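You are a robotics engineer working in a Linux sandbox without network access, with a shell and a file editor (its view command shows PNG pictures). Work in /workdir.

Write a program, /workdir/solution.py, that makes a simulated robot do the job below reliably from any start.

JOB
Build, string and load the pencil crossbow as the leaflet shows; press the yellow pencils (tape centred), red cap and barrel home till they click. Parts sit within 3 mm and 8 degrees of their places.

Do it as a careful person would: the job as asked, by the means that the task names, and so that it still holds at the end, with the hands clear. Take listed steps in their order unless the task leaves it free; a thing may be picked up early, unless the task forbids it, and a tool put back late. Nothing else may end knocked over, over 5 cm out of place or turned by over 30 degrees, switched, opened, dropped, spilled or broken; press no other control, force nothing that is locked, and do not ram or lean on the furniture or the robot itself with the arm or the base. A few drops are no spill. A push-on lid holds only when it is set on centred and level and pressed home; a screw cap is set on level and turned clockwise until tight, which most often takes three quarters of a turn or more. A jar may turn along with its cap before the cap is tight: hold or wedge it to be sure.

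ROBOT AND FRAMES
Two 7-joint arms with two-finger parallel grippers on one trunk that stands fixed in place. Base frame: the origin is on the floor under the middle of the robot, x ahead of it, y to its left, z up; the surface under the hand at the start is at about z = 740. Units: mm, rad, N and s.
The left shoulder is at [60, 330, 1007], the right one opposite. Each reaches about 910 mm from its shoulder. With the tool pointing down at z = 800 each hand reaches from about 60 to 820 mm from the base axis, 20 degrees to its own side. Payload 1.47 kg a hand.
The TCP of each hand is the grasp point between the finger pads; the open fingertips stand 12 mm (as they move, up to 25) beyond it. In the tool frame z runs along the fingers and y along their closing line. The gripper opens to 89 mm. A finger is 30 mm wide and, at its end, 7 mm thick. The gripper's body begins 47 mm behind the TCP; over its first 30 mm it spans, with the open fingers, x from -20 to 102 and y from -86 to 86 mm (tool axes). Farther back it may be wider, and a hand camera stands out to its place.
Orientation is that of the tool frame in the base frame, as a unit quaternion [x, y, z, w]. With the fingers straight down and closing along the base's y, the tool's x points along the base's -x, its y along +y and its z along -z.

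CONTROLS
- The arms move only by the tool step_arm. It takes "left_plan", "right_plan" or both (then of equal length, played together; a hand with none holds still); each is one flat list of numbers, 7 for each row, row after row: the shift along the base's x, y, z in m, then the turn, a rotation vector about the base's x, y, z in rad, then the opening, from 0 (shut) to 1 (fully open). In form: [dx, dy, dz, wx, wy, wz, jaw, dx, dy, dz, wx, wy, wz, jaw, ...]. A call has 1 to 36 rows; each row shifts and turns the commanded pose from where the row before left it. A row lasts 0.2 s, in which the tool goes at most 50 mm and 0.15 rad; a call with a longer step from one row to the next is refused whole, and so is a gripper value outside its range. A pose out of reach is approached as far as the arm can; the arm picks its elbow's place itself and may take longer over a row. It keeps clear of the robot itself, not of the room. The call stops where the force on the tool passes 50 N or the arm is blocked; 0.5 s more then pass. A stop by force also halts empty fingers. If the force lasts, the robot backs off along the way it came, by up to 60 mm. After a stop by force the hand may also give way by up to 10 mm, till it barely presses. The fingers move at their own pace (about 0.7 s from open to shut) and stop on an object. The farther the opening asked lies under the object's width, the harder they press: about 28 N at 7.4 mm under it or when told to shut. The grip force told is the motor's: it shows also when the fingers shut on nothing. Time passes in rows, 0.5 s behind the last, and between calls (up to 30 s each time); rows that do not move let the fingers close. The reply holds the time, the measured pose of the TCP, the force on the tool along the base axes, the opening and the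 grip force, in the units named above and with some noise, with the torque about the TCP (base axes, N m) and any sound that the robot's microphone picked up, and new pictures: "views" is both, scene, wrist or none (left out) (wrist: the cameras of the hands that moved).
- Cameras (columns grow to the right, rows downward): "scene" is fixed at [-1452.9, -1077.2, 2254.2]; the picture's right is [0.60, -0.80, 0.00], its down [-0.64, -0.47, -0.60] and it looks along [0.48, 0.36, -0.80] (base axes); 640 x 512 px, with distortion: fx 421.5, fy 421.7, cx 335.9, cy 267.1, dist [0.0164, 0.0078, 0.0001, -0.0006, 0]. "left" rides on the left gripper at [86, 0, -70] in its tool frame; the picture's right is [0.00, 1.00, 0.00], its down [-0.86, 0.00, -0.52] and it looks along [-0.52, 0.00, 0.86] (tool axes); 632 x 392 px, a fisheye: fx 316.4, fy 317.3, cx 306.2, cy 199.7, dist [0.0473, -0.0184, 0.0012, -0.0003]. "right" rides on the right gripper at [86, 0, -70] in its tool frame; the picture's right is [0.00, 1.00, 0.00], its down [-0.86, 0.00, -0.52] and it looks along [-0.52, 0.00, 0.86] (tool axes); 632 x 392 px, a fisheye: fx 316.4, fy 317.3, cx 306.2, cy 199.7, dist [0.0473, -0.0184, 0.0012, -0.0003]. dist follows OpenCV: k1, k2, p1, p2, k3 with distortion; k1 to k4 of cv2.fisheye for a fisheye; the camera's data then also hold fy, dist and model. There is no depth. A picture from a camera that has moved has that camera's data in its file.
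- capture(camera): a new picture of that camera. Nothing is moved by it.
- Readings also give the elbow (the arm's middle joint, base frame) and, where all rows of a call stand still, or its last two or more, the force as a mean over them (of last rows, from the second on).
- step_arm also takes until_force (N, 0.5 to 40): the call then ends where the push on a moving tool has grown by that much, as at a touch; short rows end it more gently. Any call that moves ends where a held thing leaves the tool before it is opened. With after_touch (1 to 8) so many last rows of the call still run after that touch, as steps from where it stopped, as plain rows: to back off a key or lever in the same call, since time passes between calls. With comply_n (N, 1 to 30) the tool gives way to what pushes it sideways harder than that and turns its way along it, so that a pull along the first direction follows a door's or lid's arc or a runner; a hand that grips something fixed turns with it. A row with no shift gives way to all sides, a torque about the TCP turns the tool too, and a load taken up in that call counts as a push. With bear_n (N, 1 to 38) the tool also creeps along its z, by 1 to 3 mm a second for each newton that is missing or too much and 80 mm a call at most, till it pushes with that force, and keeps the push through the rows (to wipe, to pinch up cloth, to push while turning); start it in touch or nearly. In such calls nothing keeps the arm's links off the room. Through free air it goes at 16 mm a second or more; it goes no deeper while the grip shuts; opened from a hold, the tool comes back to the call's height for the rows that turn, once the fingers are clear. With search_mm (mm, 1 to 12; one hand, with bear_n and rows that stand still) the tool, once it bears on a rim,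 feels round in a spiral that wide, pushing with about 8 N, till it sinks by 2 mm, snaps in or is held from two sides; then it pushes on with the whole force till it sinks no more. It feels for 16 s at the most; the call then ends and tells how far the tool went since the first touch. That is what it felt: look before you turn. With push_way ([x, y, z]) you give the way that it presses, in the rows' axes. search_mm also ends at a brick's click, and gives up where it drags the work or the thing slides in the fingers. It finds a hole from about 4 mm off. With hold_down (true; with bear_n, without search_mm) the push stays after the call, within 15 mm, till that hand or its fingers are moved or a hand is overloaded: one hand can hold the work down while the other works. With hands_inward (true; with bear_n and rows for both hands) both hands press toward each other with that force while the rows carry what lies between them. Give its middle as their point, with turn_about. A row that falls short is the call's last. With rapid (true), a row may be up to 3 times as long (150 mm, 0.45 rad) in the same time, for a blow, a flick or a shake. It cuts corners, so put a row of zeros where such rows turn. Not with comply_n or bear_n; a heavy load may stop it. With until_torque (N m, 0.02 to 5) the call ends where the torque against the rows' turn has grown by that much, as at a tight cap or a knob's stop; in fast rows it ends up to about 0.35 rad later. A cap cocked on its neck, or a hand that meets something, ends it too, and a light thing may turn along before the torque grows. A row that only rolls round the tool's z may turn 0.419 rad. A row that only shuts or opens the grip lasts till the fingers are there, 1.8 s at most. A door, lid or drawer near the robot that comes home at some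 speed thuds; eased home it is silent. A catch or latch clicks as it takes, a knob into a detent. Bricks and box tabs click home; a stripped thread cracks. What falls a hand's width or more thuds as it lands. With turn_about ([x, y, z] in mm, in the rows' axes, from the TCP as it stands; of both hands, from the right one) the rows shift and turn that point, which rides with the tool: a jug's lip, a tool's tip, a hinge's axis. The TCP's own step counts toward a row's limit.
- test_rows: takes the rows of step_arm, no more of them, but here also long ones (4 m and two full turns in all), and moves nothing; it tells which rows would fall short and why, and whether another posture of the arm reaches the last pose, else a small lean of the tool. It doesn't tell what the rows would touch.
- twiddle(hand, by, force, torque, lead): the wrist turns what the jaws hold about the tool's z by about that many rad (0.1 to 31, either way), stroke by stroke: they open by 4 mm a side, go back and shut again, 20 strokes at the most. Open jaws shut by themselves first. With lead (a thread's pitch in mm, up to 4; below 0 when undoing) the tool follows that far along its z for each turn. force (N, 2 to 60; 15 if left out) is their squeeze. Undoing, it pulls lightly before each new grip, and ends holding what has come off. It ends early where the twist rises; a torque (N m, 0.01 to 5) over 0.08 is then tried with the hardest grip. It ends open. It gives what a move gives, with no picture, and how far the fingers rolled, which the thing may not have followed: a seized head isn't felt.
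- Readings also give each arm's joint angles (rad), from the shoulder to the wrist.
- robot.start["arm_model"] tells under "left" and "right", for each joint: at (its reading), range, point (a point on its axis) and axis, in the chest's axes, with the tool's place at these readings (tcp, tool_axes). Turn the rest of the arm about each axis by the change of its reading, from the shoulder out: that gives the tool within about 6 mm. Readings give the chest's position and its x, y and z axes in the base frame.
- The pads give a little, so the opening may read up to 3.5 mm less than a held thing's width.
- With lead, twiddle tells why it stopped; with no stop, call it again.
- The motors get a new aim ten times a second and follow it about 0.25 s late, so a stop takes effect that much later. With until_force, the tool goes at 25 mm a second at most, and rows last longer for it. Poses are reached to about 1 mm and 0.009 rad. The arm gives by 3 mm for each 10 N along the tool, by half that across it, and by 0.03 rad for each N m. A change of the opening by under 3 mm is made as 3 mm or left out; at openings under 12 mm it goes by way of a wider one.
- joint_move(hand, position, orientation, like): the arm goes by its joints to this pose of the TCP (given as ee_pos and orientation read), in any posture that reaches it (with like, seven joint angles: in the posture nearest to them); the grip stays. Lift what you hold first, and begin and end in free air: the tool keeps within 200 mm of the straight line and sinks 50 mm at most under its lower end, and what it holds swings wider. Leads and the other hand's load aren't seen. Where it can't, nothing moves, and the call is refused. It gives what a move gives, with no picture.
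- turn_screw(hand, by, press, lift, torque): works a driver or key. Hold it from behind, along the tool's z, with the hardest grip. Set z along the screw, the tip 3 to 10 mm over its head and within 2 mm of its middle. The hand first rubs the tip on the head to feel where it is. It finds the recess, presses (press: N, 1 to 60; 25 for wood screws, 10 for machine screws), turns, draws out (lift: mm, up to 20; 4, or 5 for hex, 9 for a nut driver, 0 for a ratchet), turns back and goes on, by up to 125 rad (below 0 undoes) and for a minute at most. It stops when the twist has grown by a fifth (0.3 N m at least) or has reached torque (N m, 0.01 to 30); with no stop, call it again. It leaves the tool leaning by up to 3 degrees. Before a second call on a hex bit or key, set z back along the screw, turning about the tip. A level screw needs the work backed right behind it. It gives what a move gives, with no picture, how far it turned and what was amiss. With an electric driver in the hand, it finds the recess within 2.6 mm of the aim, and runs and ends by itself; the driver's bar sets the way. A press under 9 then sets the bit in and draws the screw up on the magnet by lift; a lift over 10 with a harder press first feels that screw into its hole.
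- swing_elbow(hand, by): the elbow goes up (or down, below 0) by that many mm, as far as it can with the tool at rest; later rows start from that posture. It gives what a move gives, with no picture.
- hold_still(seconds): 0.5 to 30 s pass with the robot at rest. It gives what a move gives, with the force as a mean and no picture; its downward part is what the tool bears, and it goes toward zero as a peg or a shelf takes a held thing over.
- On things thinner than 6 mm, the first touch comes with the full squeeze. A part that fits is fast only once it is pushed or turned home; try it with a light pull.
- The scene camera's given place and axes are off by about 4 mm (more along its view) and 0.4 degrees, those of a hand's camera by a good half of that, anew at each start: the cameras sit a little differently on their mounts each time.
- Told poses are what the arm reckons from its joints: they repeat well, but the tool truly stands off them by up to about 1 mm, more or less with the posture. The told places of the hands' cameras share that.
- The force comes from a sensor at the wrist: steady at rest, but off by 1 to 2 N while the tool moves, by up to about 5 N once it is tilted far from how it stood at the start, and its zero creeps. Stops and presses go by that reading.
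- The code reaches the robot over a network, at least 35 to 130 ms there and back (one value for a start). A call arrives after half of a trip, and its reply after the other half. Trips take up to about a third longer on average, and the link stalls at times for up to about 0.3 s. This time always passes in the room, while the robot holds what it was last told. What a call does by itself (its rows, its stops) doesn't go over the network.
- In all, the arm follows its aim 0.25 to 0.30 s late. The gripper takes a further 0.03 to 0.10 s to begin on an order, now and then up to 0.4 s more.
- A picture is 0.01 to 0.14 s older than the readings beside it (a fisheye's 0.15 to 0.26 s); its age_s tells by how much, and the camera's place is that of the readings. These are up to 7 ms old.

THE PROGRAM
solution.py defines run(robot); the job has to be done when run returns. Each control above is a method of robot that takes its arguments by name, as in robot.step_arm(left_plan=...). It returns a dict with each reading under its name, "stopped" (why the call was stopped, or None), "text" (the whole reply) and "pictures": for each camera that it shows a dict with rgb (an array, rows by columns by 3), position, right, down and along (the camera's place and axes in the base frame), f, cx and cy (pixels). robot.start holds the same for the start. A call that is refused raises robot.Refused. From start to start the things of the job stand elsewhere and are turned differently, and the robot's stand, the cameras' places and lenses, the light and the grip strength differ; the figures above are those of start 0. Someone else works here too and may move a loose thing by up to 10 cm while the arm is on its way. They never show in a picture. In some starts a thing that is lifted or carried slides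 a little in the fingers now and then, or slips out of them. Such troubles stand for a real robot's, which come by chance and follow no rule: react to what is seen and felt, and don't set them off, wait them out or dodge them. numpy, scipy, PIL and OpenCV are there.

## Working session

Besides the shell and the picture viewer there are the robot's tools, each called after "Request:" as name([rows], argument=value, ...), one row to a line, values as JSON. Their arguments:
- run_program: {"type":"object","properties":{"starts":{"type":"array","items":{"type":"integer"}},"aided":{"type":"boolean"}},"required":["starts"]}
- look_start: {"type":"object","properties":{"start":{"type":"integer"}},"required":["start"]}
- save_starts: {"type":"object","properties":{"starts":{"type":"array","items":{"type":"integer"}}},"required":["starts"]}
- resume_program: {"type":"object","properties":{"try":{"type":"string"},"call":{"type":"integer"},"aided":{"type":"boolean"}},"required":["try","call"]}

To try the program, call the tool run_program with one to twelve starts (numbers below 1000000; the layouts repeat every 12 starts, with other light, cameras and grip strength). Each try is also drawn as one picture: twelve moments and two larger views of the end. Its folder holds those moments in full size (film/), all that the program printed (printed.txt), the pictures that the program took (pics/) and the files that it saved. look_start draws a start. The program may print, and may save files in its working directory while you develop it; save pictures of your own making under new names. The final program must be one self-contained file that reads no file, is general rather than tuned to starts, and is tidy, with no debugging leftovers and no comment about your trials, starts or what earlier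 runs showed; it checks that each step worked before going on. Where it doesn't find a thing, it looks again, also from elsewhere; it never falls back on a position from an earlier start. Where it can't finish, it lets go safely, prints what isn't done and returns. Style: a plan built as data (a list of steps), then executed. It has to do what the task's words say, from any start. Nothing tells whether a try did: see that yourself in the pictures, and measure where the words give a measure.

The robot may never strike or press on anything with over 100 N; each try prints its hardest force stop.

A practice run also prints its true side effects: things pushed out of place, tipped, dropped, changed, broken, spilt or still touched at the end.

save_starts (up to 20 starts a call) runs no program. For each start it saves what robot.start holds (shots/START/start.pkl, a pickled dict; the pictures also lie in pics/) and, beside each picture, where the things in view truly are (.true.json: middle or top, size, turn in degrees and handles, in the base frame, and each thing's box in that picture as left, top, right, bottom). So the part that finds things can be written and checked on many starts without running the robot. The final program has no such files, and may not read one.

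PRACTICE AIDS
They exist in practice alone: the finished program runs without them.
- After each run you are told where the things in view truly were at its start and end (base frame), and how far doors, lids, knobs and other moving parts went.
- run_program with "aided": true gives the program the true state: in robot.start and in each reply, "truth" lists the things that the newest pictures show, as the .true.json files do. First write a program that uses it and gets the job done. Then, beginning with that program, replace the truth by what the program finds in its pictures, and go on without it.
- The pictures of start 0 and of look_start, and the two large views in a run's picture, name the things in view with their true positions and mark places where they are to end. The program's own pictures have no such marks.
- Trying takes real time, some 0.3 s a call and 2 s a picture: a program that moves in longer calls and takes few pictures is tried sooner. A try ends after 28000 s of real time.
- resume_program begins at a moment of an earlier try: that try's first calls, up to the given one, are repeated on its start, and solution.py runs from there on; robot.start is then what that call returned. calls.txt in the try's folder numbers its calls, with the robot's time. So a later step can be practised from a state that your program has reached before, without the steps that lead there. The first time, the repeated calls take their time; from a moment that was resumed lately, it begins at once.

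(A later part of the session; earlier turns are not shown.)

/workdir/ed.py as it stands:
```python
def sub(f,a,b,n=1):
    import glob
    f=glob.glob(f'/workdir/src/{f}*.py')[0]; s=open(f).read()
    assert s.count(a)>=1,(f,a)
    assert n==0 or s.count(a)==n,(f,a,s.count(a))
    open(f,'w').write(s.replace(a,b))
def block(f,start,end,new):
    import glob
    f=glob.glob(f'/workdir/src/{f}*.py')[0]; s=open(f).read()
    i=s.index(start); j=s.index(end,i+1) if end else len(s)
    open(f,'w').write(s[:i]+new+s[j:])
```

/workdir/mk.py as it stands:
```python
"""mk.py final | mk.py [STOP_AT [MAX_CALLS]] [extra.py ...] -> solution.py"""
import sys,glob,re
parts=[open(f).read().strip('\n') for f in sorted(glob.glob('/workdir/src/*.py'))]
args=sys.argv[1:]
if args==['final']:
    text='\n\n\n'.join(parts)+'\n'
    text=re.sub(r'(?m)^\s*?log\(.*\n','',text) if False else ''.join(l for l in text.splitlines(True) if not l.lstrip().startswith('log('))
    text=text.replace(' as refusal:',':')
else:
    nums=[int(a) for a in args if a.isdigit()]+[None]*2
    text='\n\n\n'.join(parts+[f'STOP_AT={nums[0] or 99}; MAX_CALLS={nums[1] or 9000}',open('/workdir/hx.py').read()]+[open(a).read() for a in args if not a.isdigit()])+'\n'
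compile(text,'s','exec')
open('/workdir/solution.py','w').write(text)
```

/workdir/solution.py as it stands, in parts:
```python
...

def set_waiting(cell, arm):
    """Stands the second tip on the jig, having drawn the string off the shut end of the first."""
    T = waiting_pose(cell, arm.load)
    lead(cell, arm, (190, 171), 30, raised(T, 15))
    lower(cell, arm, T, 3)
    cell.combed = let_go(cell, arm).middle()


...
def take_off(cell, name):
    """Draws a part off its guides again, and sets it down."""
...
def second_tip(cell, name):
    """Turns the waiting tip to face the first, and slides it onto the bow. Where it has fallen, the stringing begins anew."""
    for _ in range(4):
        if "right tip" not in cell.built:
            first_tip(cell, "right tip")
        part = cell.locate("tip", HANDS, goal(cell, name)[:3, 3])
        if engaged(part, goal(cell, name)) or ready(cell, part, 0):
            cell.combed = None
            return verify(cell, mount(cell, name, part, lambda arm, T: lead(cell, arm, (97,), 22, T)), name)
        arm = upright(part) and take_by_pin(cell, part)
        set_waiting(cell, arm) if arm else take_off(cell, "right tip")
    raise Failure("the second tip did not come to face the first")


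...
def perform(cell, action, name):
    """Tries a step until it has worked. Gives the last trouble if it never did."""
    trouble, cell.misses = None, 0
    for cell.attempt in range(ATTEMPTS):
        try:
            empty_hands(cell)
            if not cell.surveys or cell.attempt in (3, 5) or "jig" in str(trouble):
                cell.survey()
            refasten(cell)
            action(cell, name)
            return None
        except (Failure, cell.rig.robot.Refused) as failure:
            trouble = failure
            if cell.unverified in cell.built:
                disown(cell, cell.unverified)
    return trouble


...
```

View /workdir/v/end0.png

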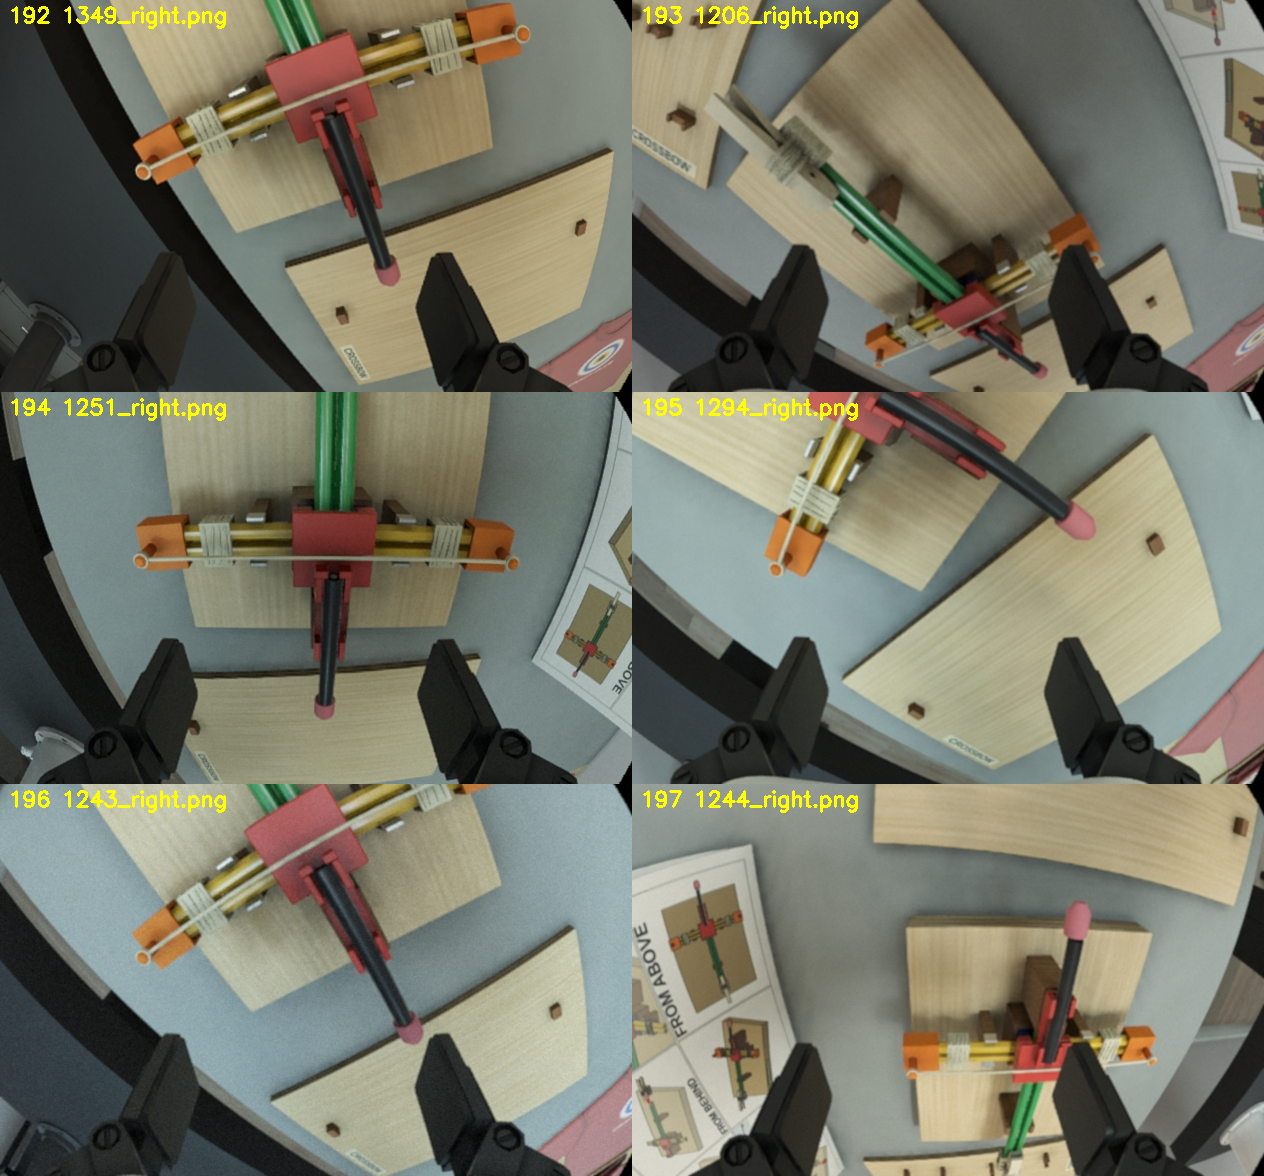

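View /workdir/v/end1.png

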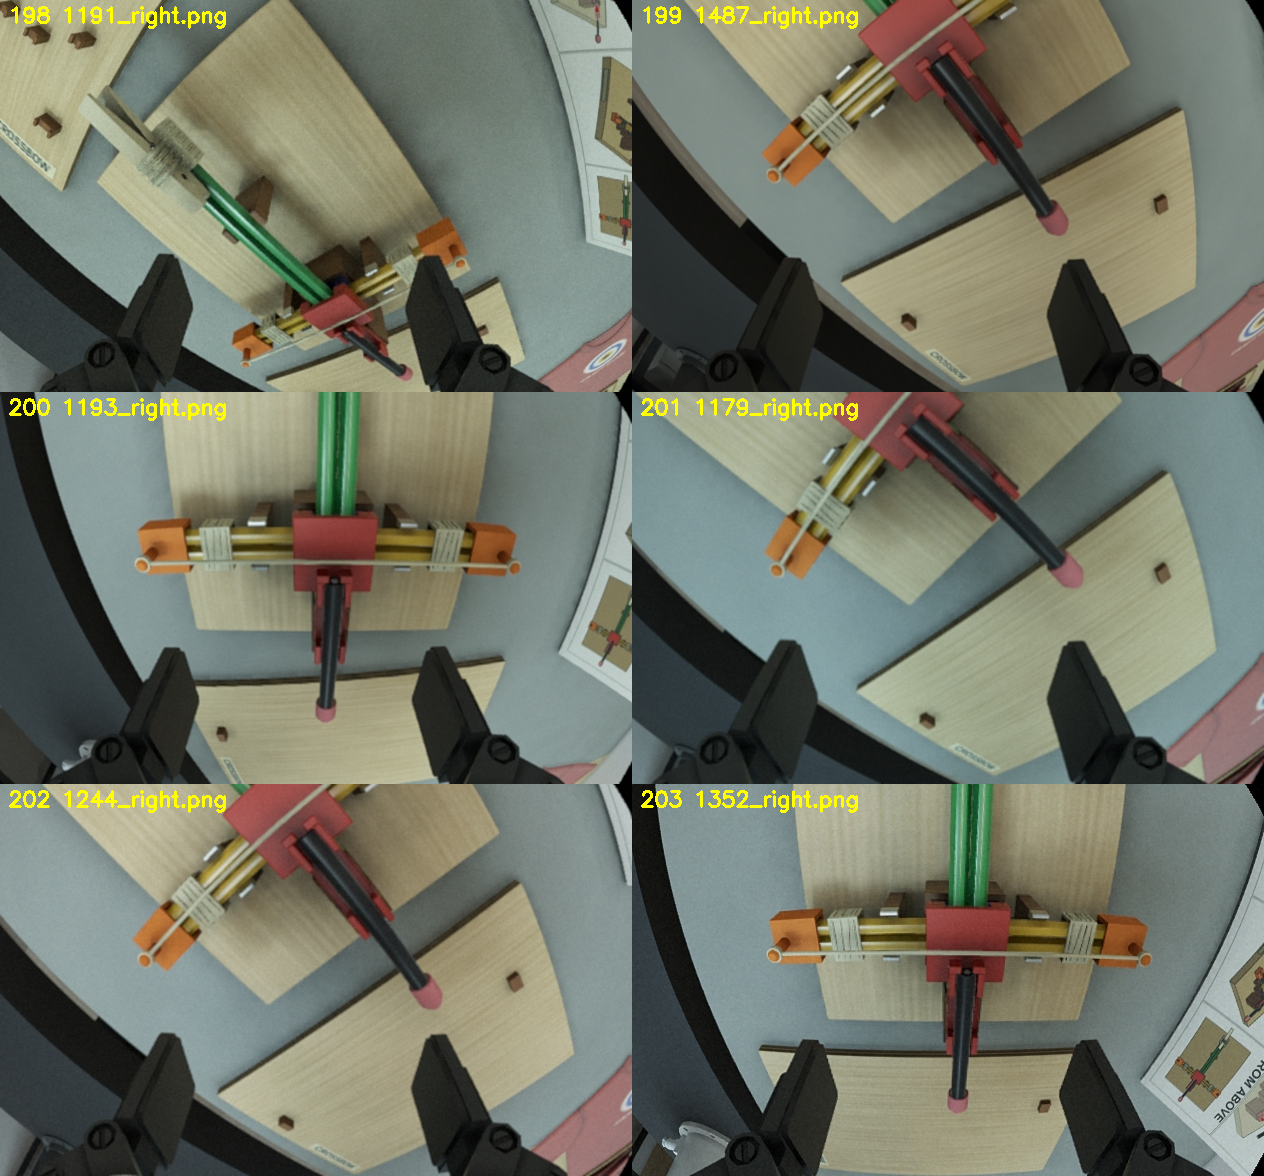

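```bash
cd /workdir && export OMP_NUM_THREADS=1 && cat > contact.py <<'EOF'
import glob, cv2, numpy as np, os, sys
d=glob.glob(f'runs/*_start{sys.argv[1]}')[-1]; a,b=int(sys.argv[2]),int(sys.argv[3]); w=int(sys.argv[4]) if len(sys.argv)>4 else 200
fs=sorted(glob.glob(d+'/pics/*.png'),key=lambda f:int(os.path.basename(f).split('_')[0]))
fs=[f for f in fs if a<=int(os.path.basename(f).split('_')[0])<=b]
ims=[]
for f in fs:
    im=cv2.resize(cv2.imread(f),(w,int(w*.62)),interpolation=cv2.INTER_AREA); cv2.putText(im,os.path.basename(f)[:-4].replace('_','')[:5],(3,13),0,.45,(0,255,255),1); ims.append(im)
c=1800//w
while len(ims)%c: ims.append(ims[0]*0)
cv2.imwrite(sys.argv[5] if len(sys.argv)>5 else 'v/a.png',np.vstack([np.hstack(ims[i:i+c]) for i in range(0,len(ims),c)])); print(len(fs))
EOF
python contact.py 199 0 750 180 v/a.png; python contact.py 199 751 2000 180 v/b.png
```

```text
105
90
```

View /workdir/v/a.png

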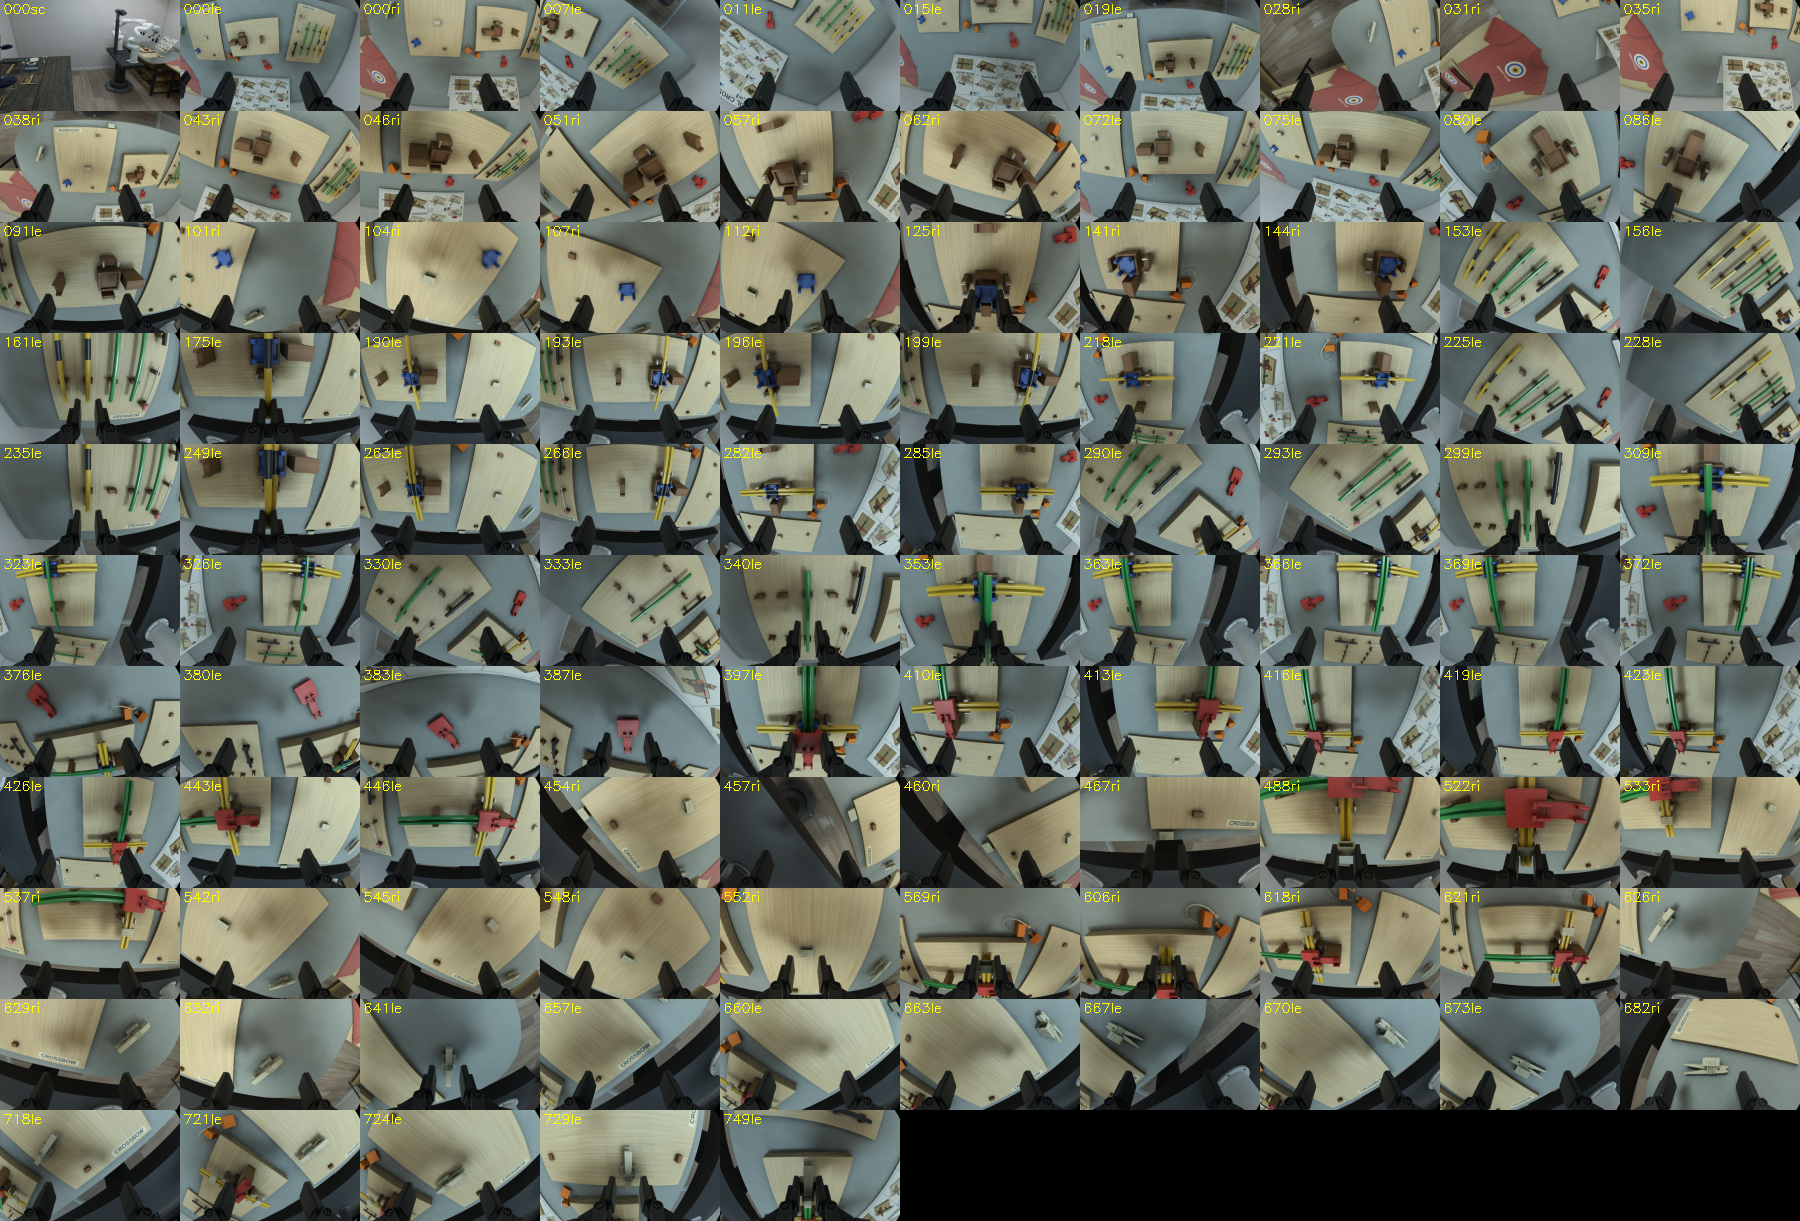

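View /workdir/v/b.png

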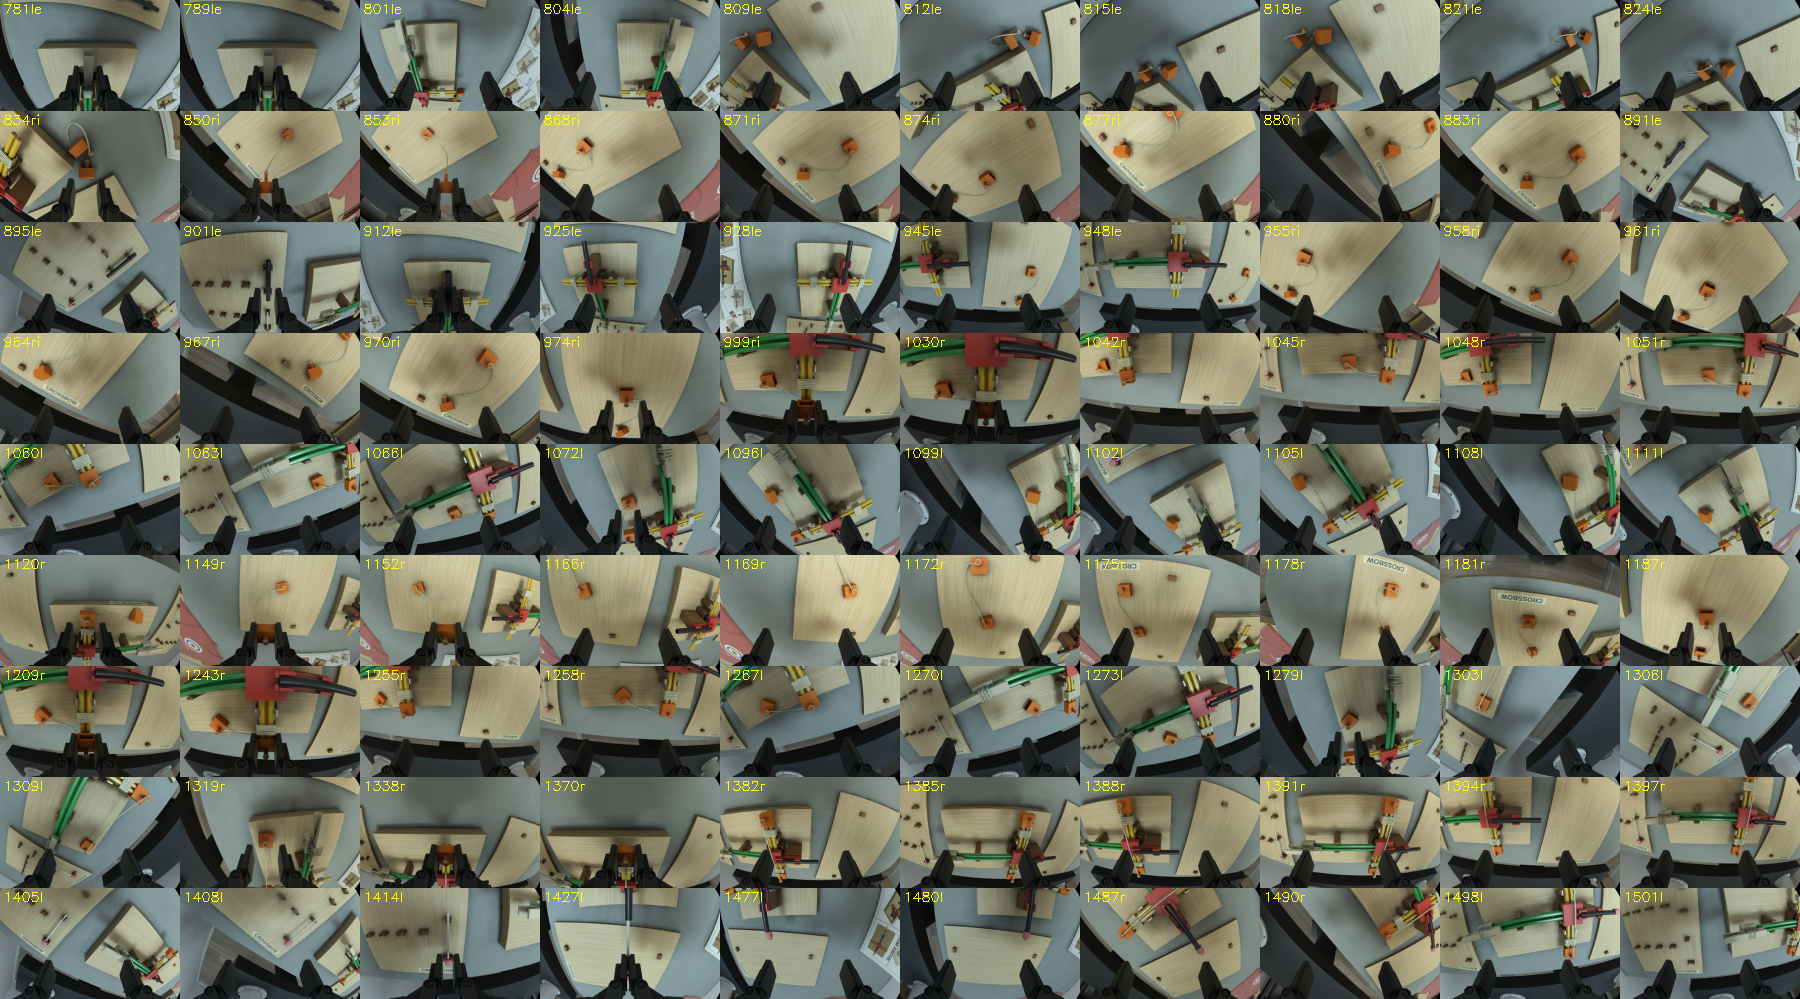

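```bash
cd /workdir && export OMP_NUM_THREADS=1 && python contact.py 199 1066 1120 600 v/a.png; awk '$1>=1010 && $1<=1050' runs/035_start199/calls.txt | tr '\n' ';'; python contact.py 203 560 2000 164 v/b.png; python contact.py 192 0 420 164 v/c.png
```

```text
9
1010 1375.3 s joint_move;1011 1375.4 s test_rows;1012 1376.7 s step_arm;1013 1376.8 s capture;1014 1378.7 s step_arm;1015 1381.0 s step_arm;1016 1382.0 s step_arm;1017 1383.1 s step_arm;1018 1384.1 s step_arm;1019 1385.2 s step_arm;1020 1386.6 s step_arm;1021 1388.1 s step_arm;1022 1389.3 s step_arm;1023 1389.5 s test_rows;1024 1394.9 s step_arm;1025 1396.2 s step_arm;1026 1398.1 s step_arm;1027 1399.1 s step_arm;1028 1400.2 s step_arm;1029 1401.2 s step_arm;1030 1403.8 s step_arm;1031 1405.1 s step_arm;1032 1406.3 s step_arm;1033 1406.5 s test_rows;1034 1408.1 s step_arm;1035 1409.8 s step_arm;1036 1409.9 s capture;1037 1410.0 s test_rows;1038 1411.9 s step_arm;1039 1412.0 s capture;1040 1412.1 s test_rows;1041 1413.8 s step_arm;1042 1413.9 s capture;1043 1419.2 s test_rows;1044 1420.9 s step_arm;1045 1421.0 s capture;1046 1421.1 s test_rows;1047 1423.0 s step_arm;1048 1423.1 s capture;1049 1423.2 s test_rows;1050 1424.8 s step_arm;101
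70
```

View /workdir/v/a.png

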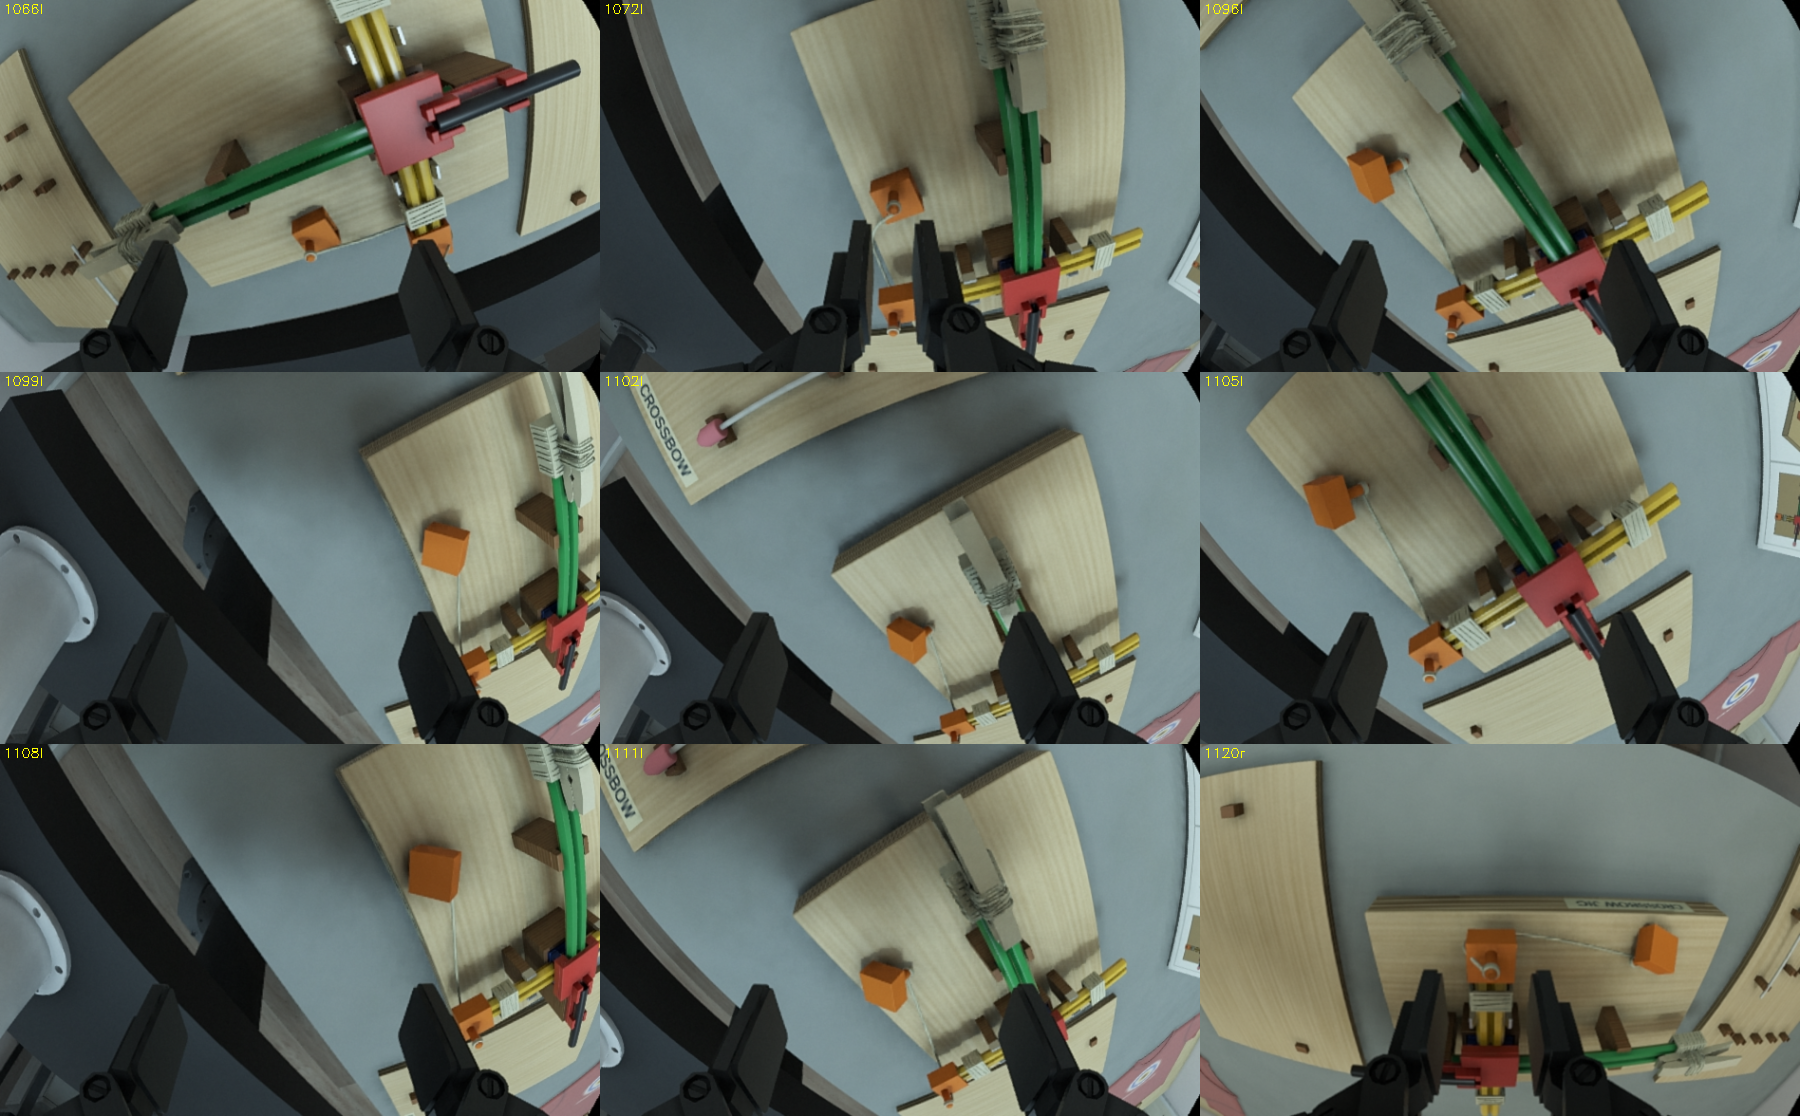

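View /workdir/v/b.png

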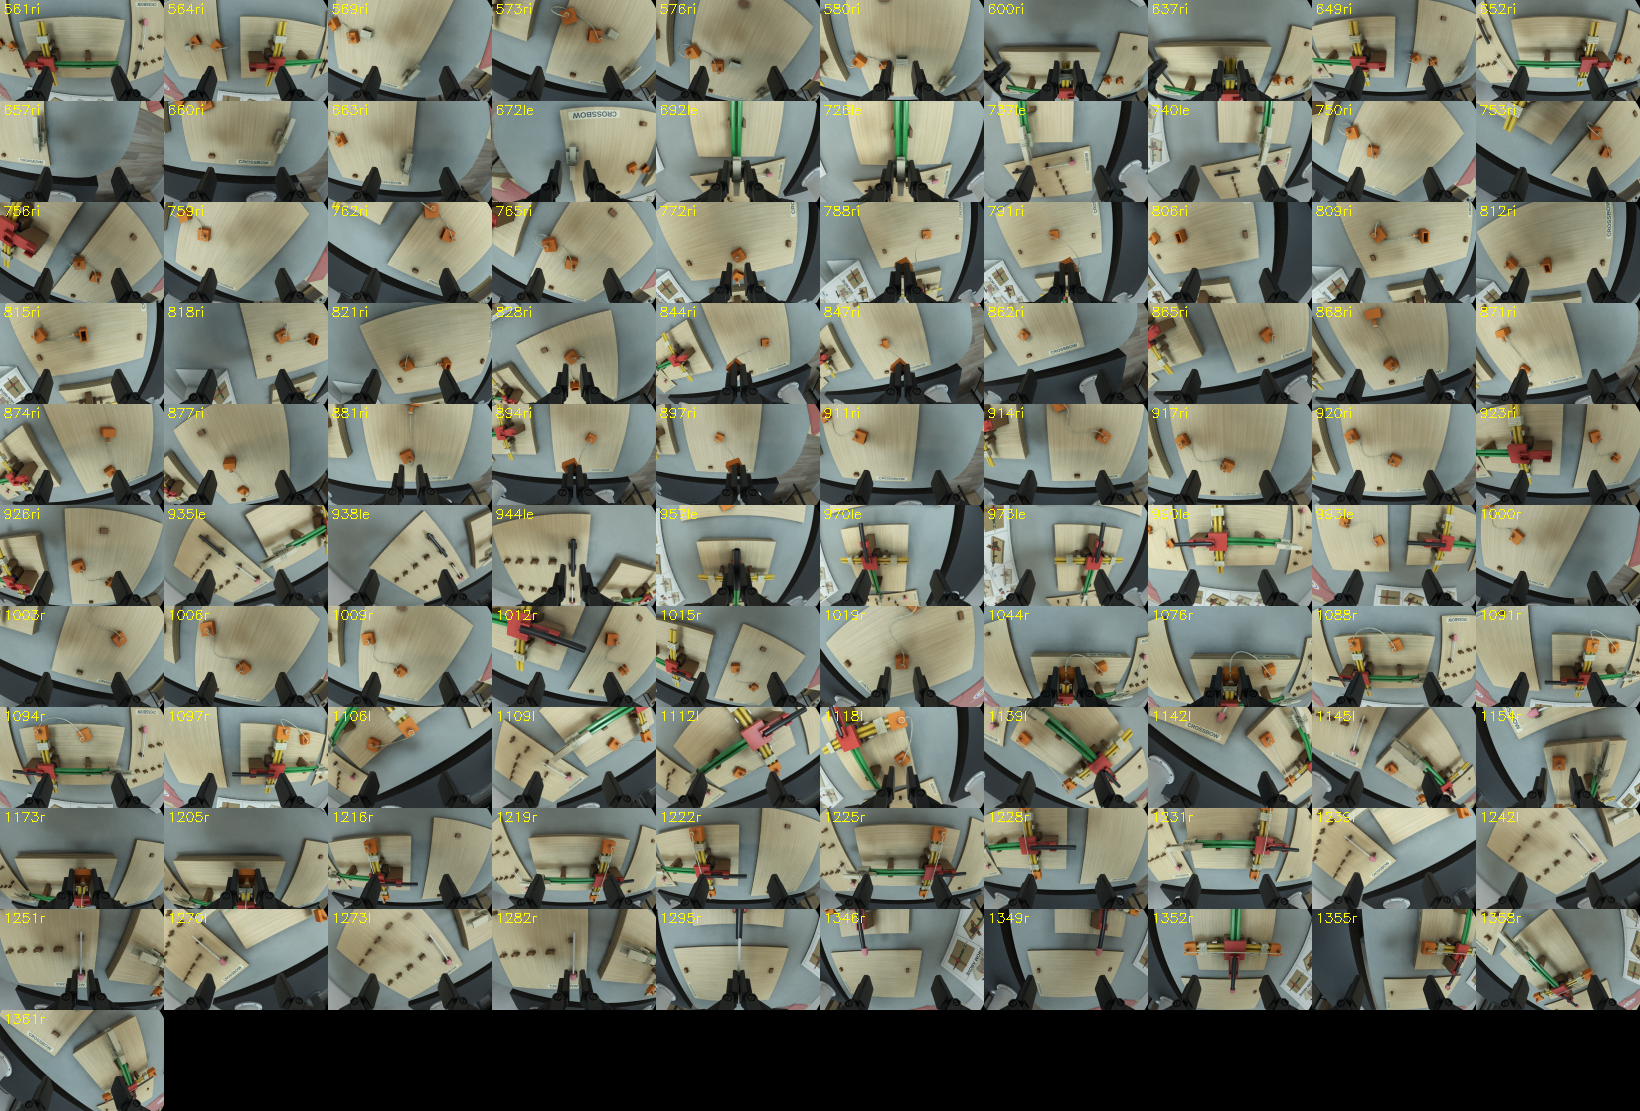

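View /workdir/v/c.png

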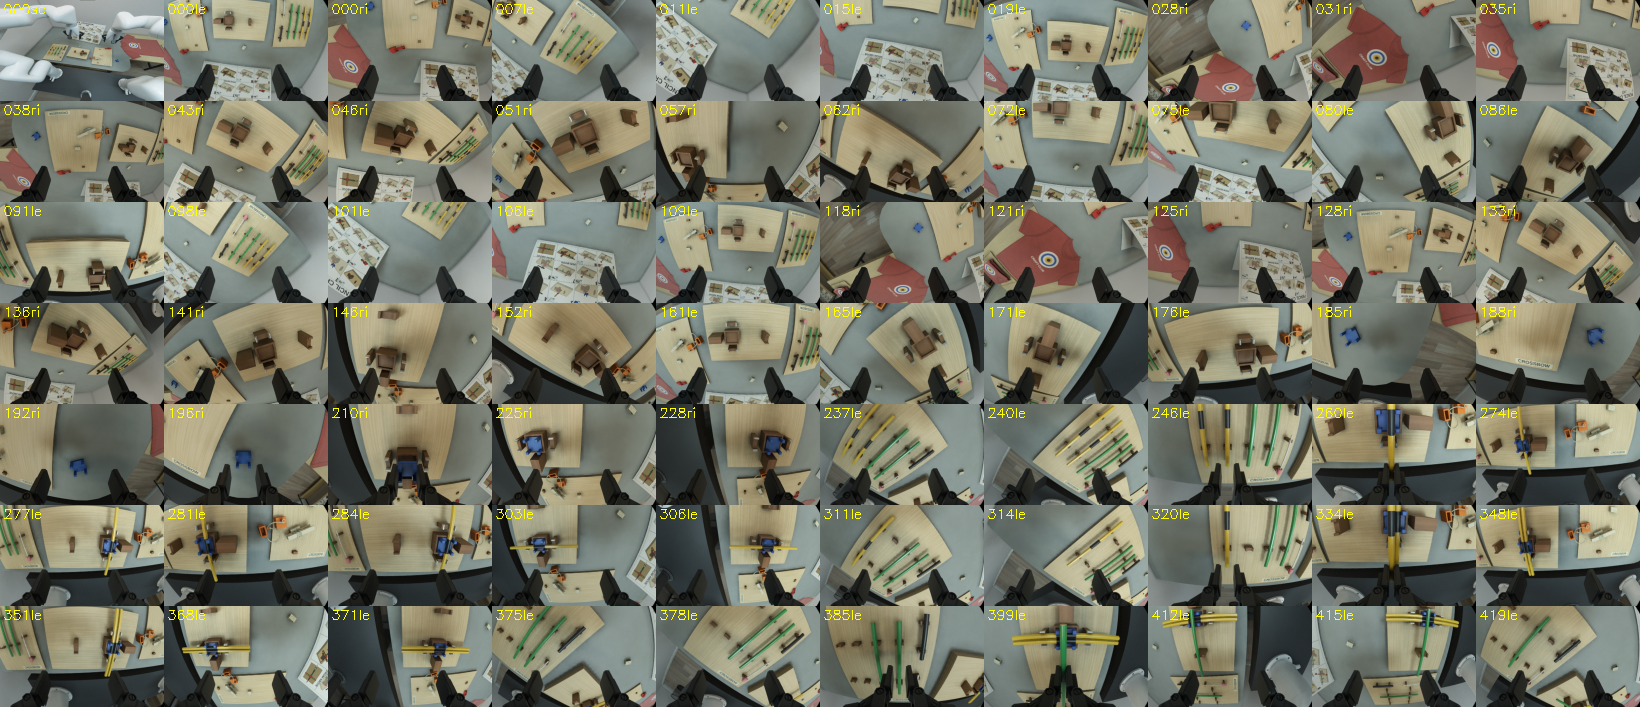

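```bash
cd /workdir && export OMP_NUM_THREADS=1 && cp solution.py bak/solution_035.py && cat > q.py <<'EOF'
from ed import *
sub('h','''            trouble = failure
''','''            print(f"Setback with the {name}: {failure}.")
            trouble = failure
''')
sub('h','''        set_waiting(cell, arm) if arm else take_off(cell, "right tip")
''','''        if arm:
            set_waiting(cell, arm)
        else:
            print("The second tip can't be taken by its pin, so the stringing begins anew.")
            take_off(cell, "right tip")
''')
EOF
python q.py && python mk.py final && diff bak/solution_035.py solution.py; python dry.py from=12 0 5 2>&1 | tail -3; grep -nE '^\s*#|  # ' solution.py | grep -v -- '-----' | cut -c1-170
```

```text
2511c2511,2515
<         set_waiting(cell, arm) if arm else take_off(cell, "right tip")
---
>         if arm:
>             set_waiting(cell, arm)
>         else:
>             print("The second tip can't be taken by its pin, so the stringing begins anew.")
>             take_off(cell, "right tip")
2627a2632
>             print(f"Setback with the {name}: {failure}.")
== layout 0 calls 304 picks l1.8 l1.8 r1.7 l1.0 r1.9 l0.6 warn [] t 7
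== layout 5 calls 285 picks r3.6 l2.0 r1.2 l1.3 r3.4 l0.9 warn [] t 7
165:        # The few edges across a long, thin shape are all that tells its place along itself.
317:    # shift and turn on the hand, focal length, principal point, offset of the arm's reckoning
413:BLUR_SPREAD = 0.25  # pixels by which blur and shading may swell or shrink an outline
642:# Colours are logs of red and blue over green, counted from those of the wooden boards.
1250:# x, y, z and yaw of the hands' views of the whole table
1253:# Views of one point: turn and lean of the hand, then the point's polar angle, side angle and distance from the camera
1259:# Margins round the boards, along x and y: where the parts are laid out, and where the table ends
1261:WALL = 305.0  # from the middle of the rack to the wall on its left, at the least
1549:# Pairs of faces to grip by: their middle, the axis across them, their distance and their half sizes.
1550:# A part is built in only by the pairs that close along its y.
1562:# A point that the camera should see ahead of the fingers, and the cost of a grip that hides it
1567:SQUASH = {"tip": 0.35}  # the share of its width by which a part may give in a grip
1570:# The poses that a part has to be held in, the last being where it is let go, from at most `drop` above it.
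1858:#
1859:# A string that is pinched against a tip's side ends up wound round the bow. So a tip is only taken for building in
1860:# where it stands with the string running straight out between the fingers.
1863:STRING = 150.0  # from ring to ring when it is straight but not stretched
1864:HANG = 170.0  # from the ring of a held tip down to the foot of the one that hangs from it
1865:LANDING, WAITING = (-78, -58, JIG_TOP), (-133, -63, JIG_TOP)  # where the second tip stands on the jig, at first and turned
1993:        # A finger across the mouth squashes the tip, and may drive the string through its wall.
2008:# Each part's kind and its pose on the jig
2025:# How a part slides on: along or against its x, how far from its seat it meets its guides, where and how high
2026:# it can be rested on them to feel their height, where the hand stops, the guides' kind, and the hands that can do it
2034:# Where the fingertips press, on the jig, the heading of their closing line, their opening and the first force tried
2042:# The parts that still lie unclipped when a part is laid on or beside them
2048:ON_EDGE = 0.62  # a six-sided pencil that seems to lie higher by more than this does not lie on a flat side
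2132:            arm = shove(cell, name, T @ shift(9))  # sliding to and fro lets it roll onto a side
2212:    # Pushing straight down, the arm would also push the jig away from its shoulder.
```

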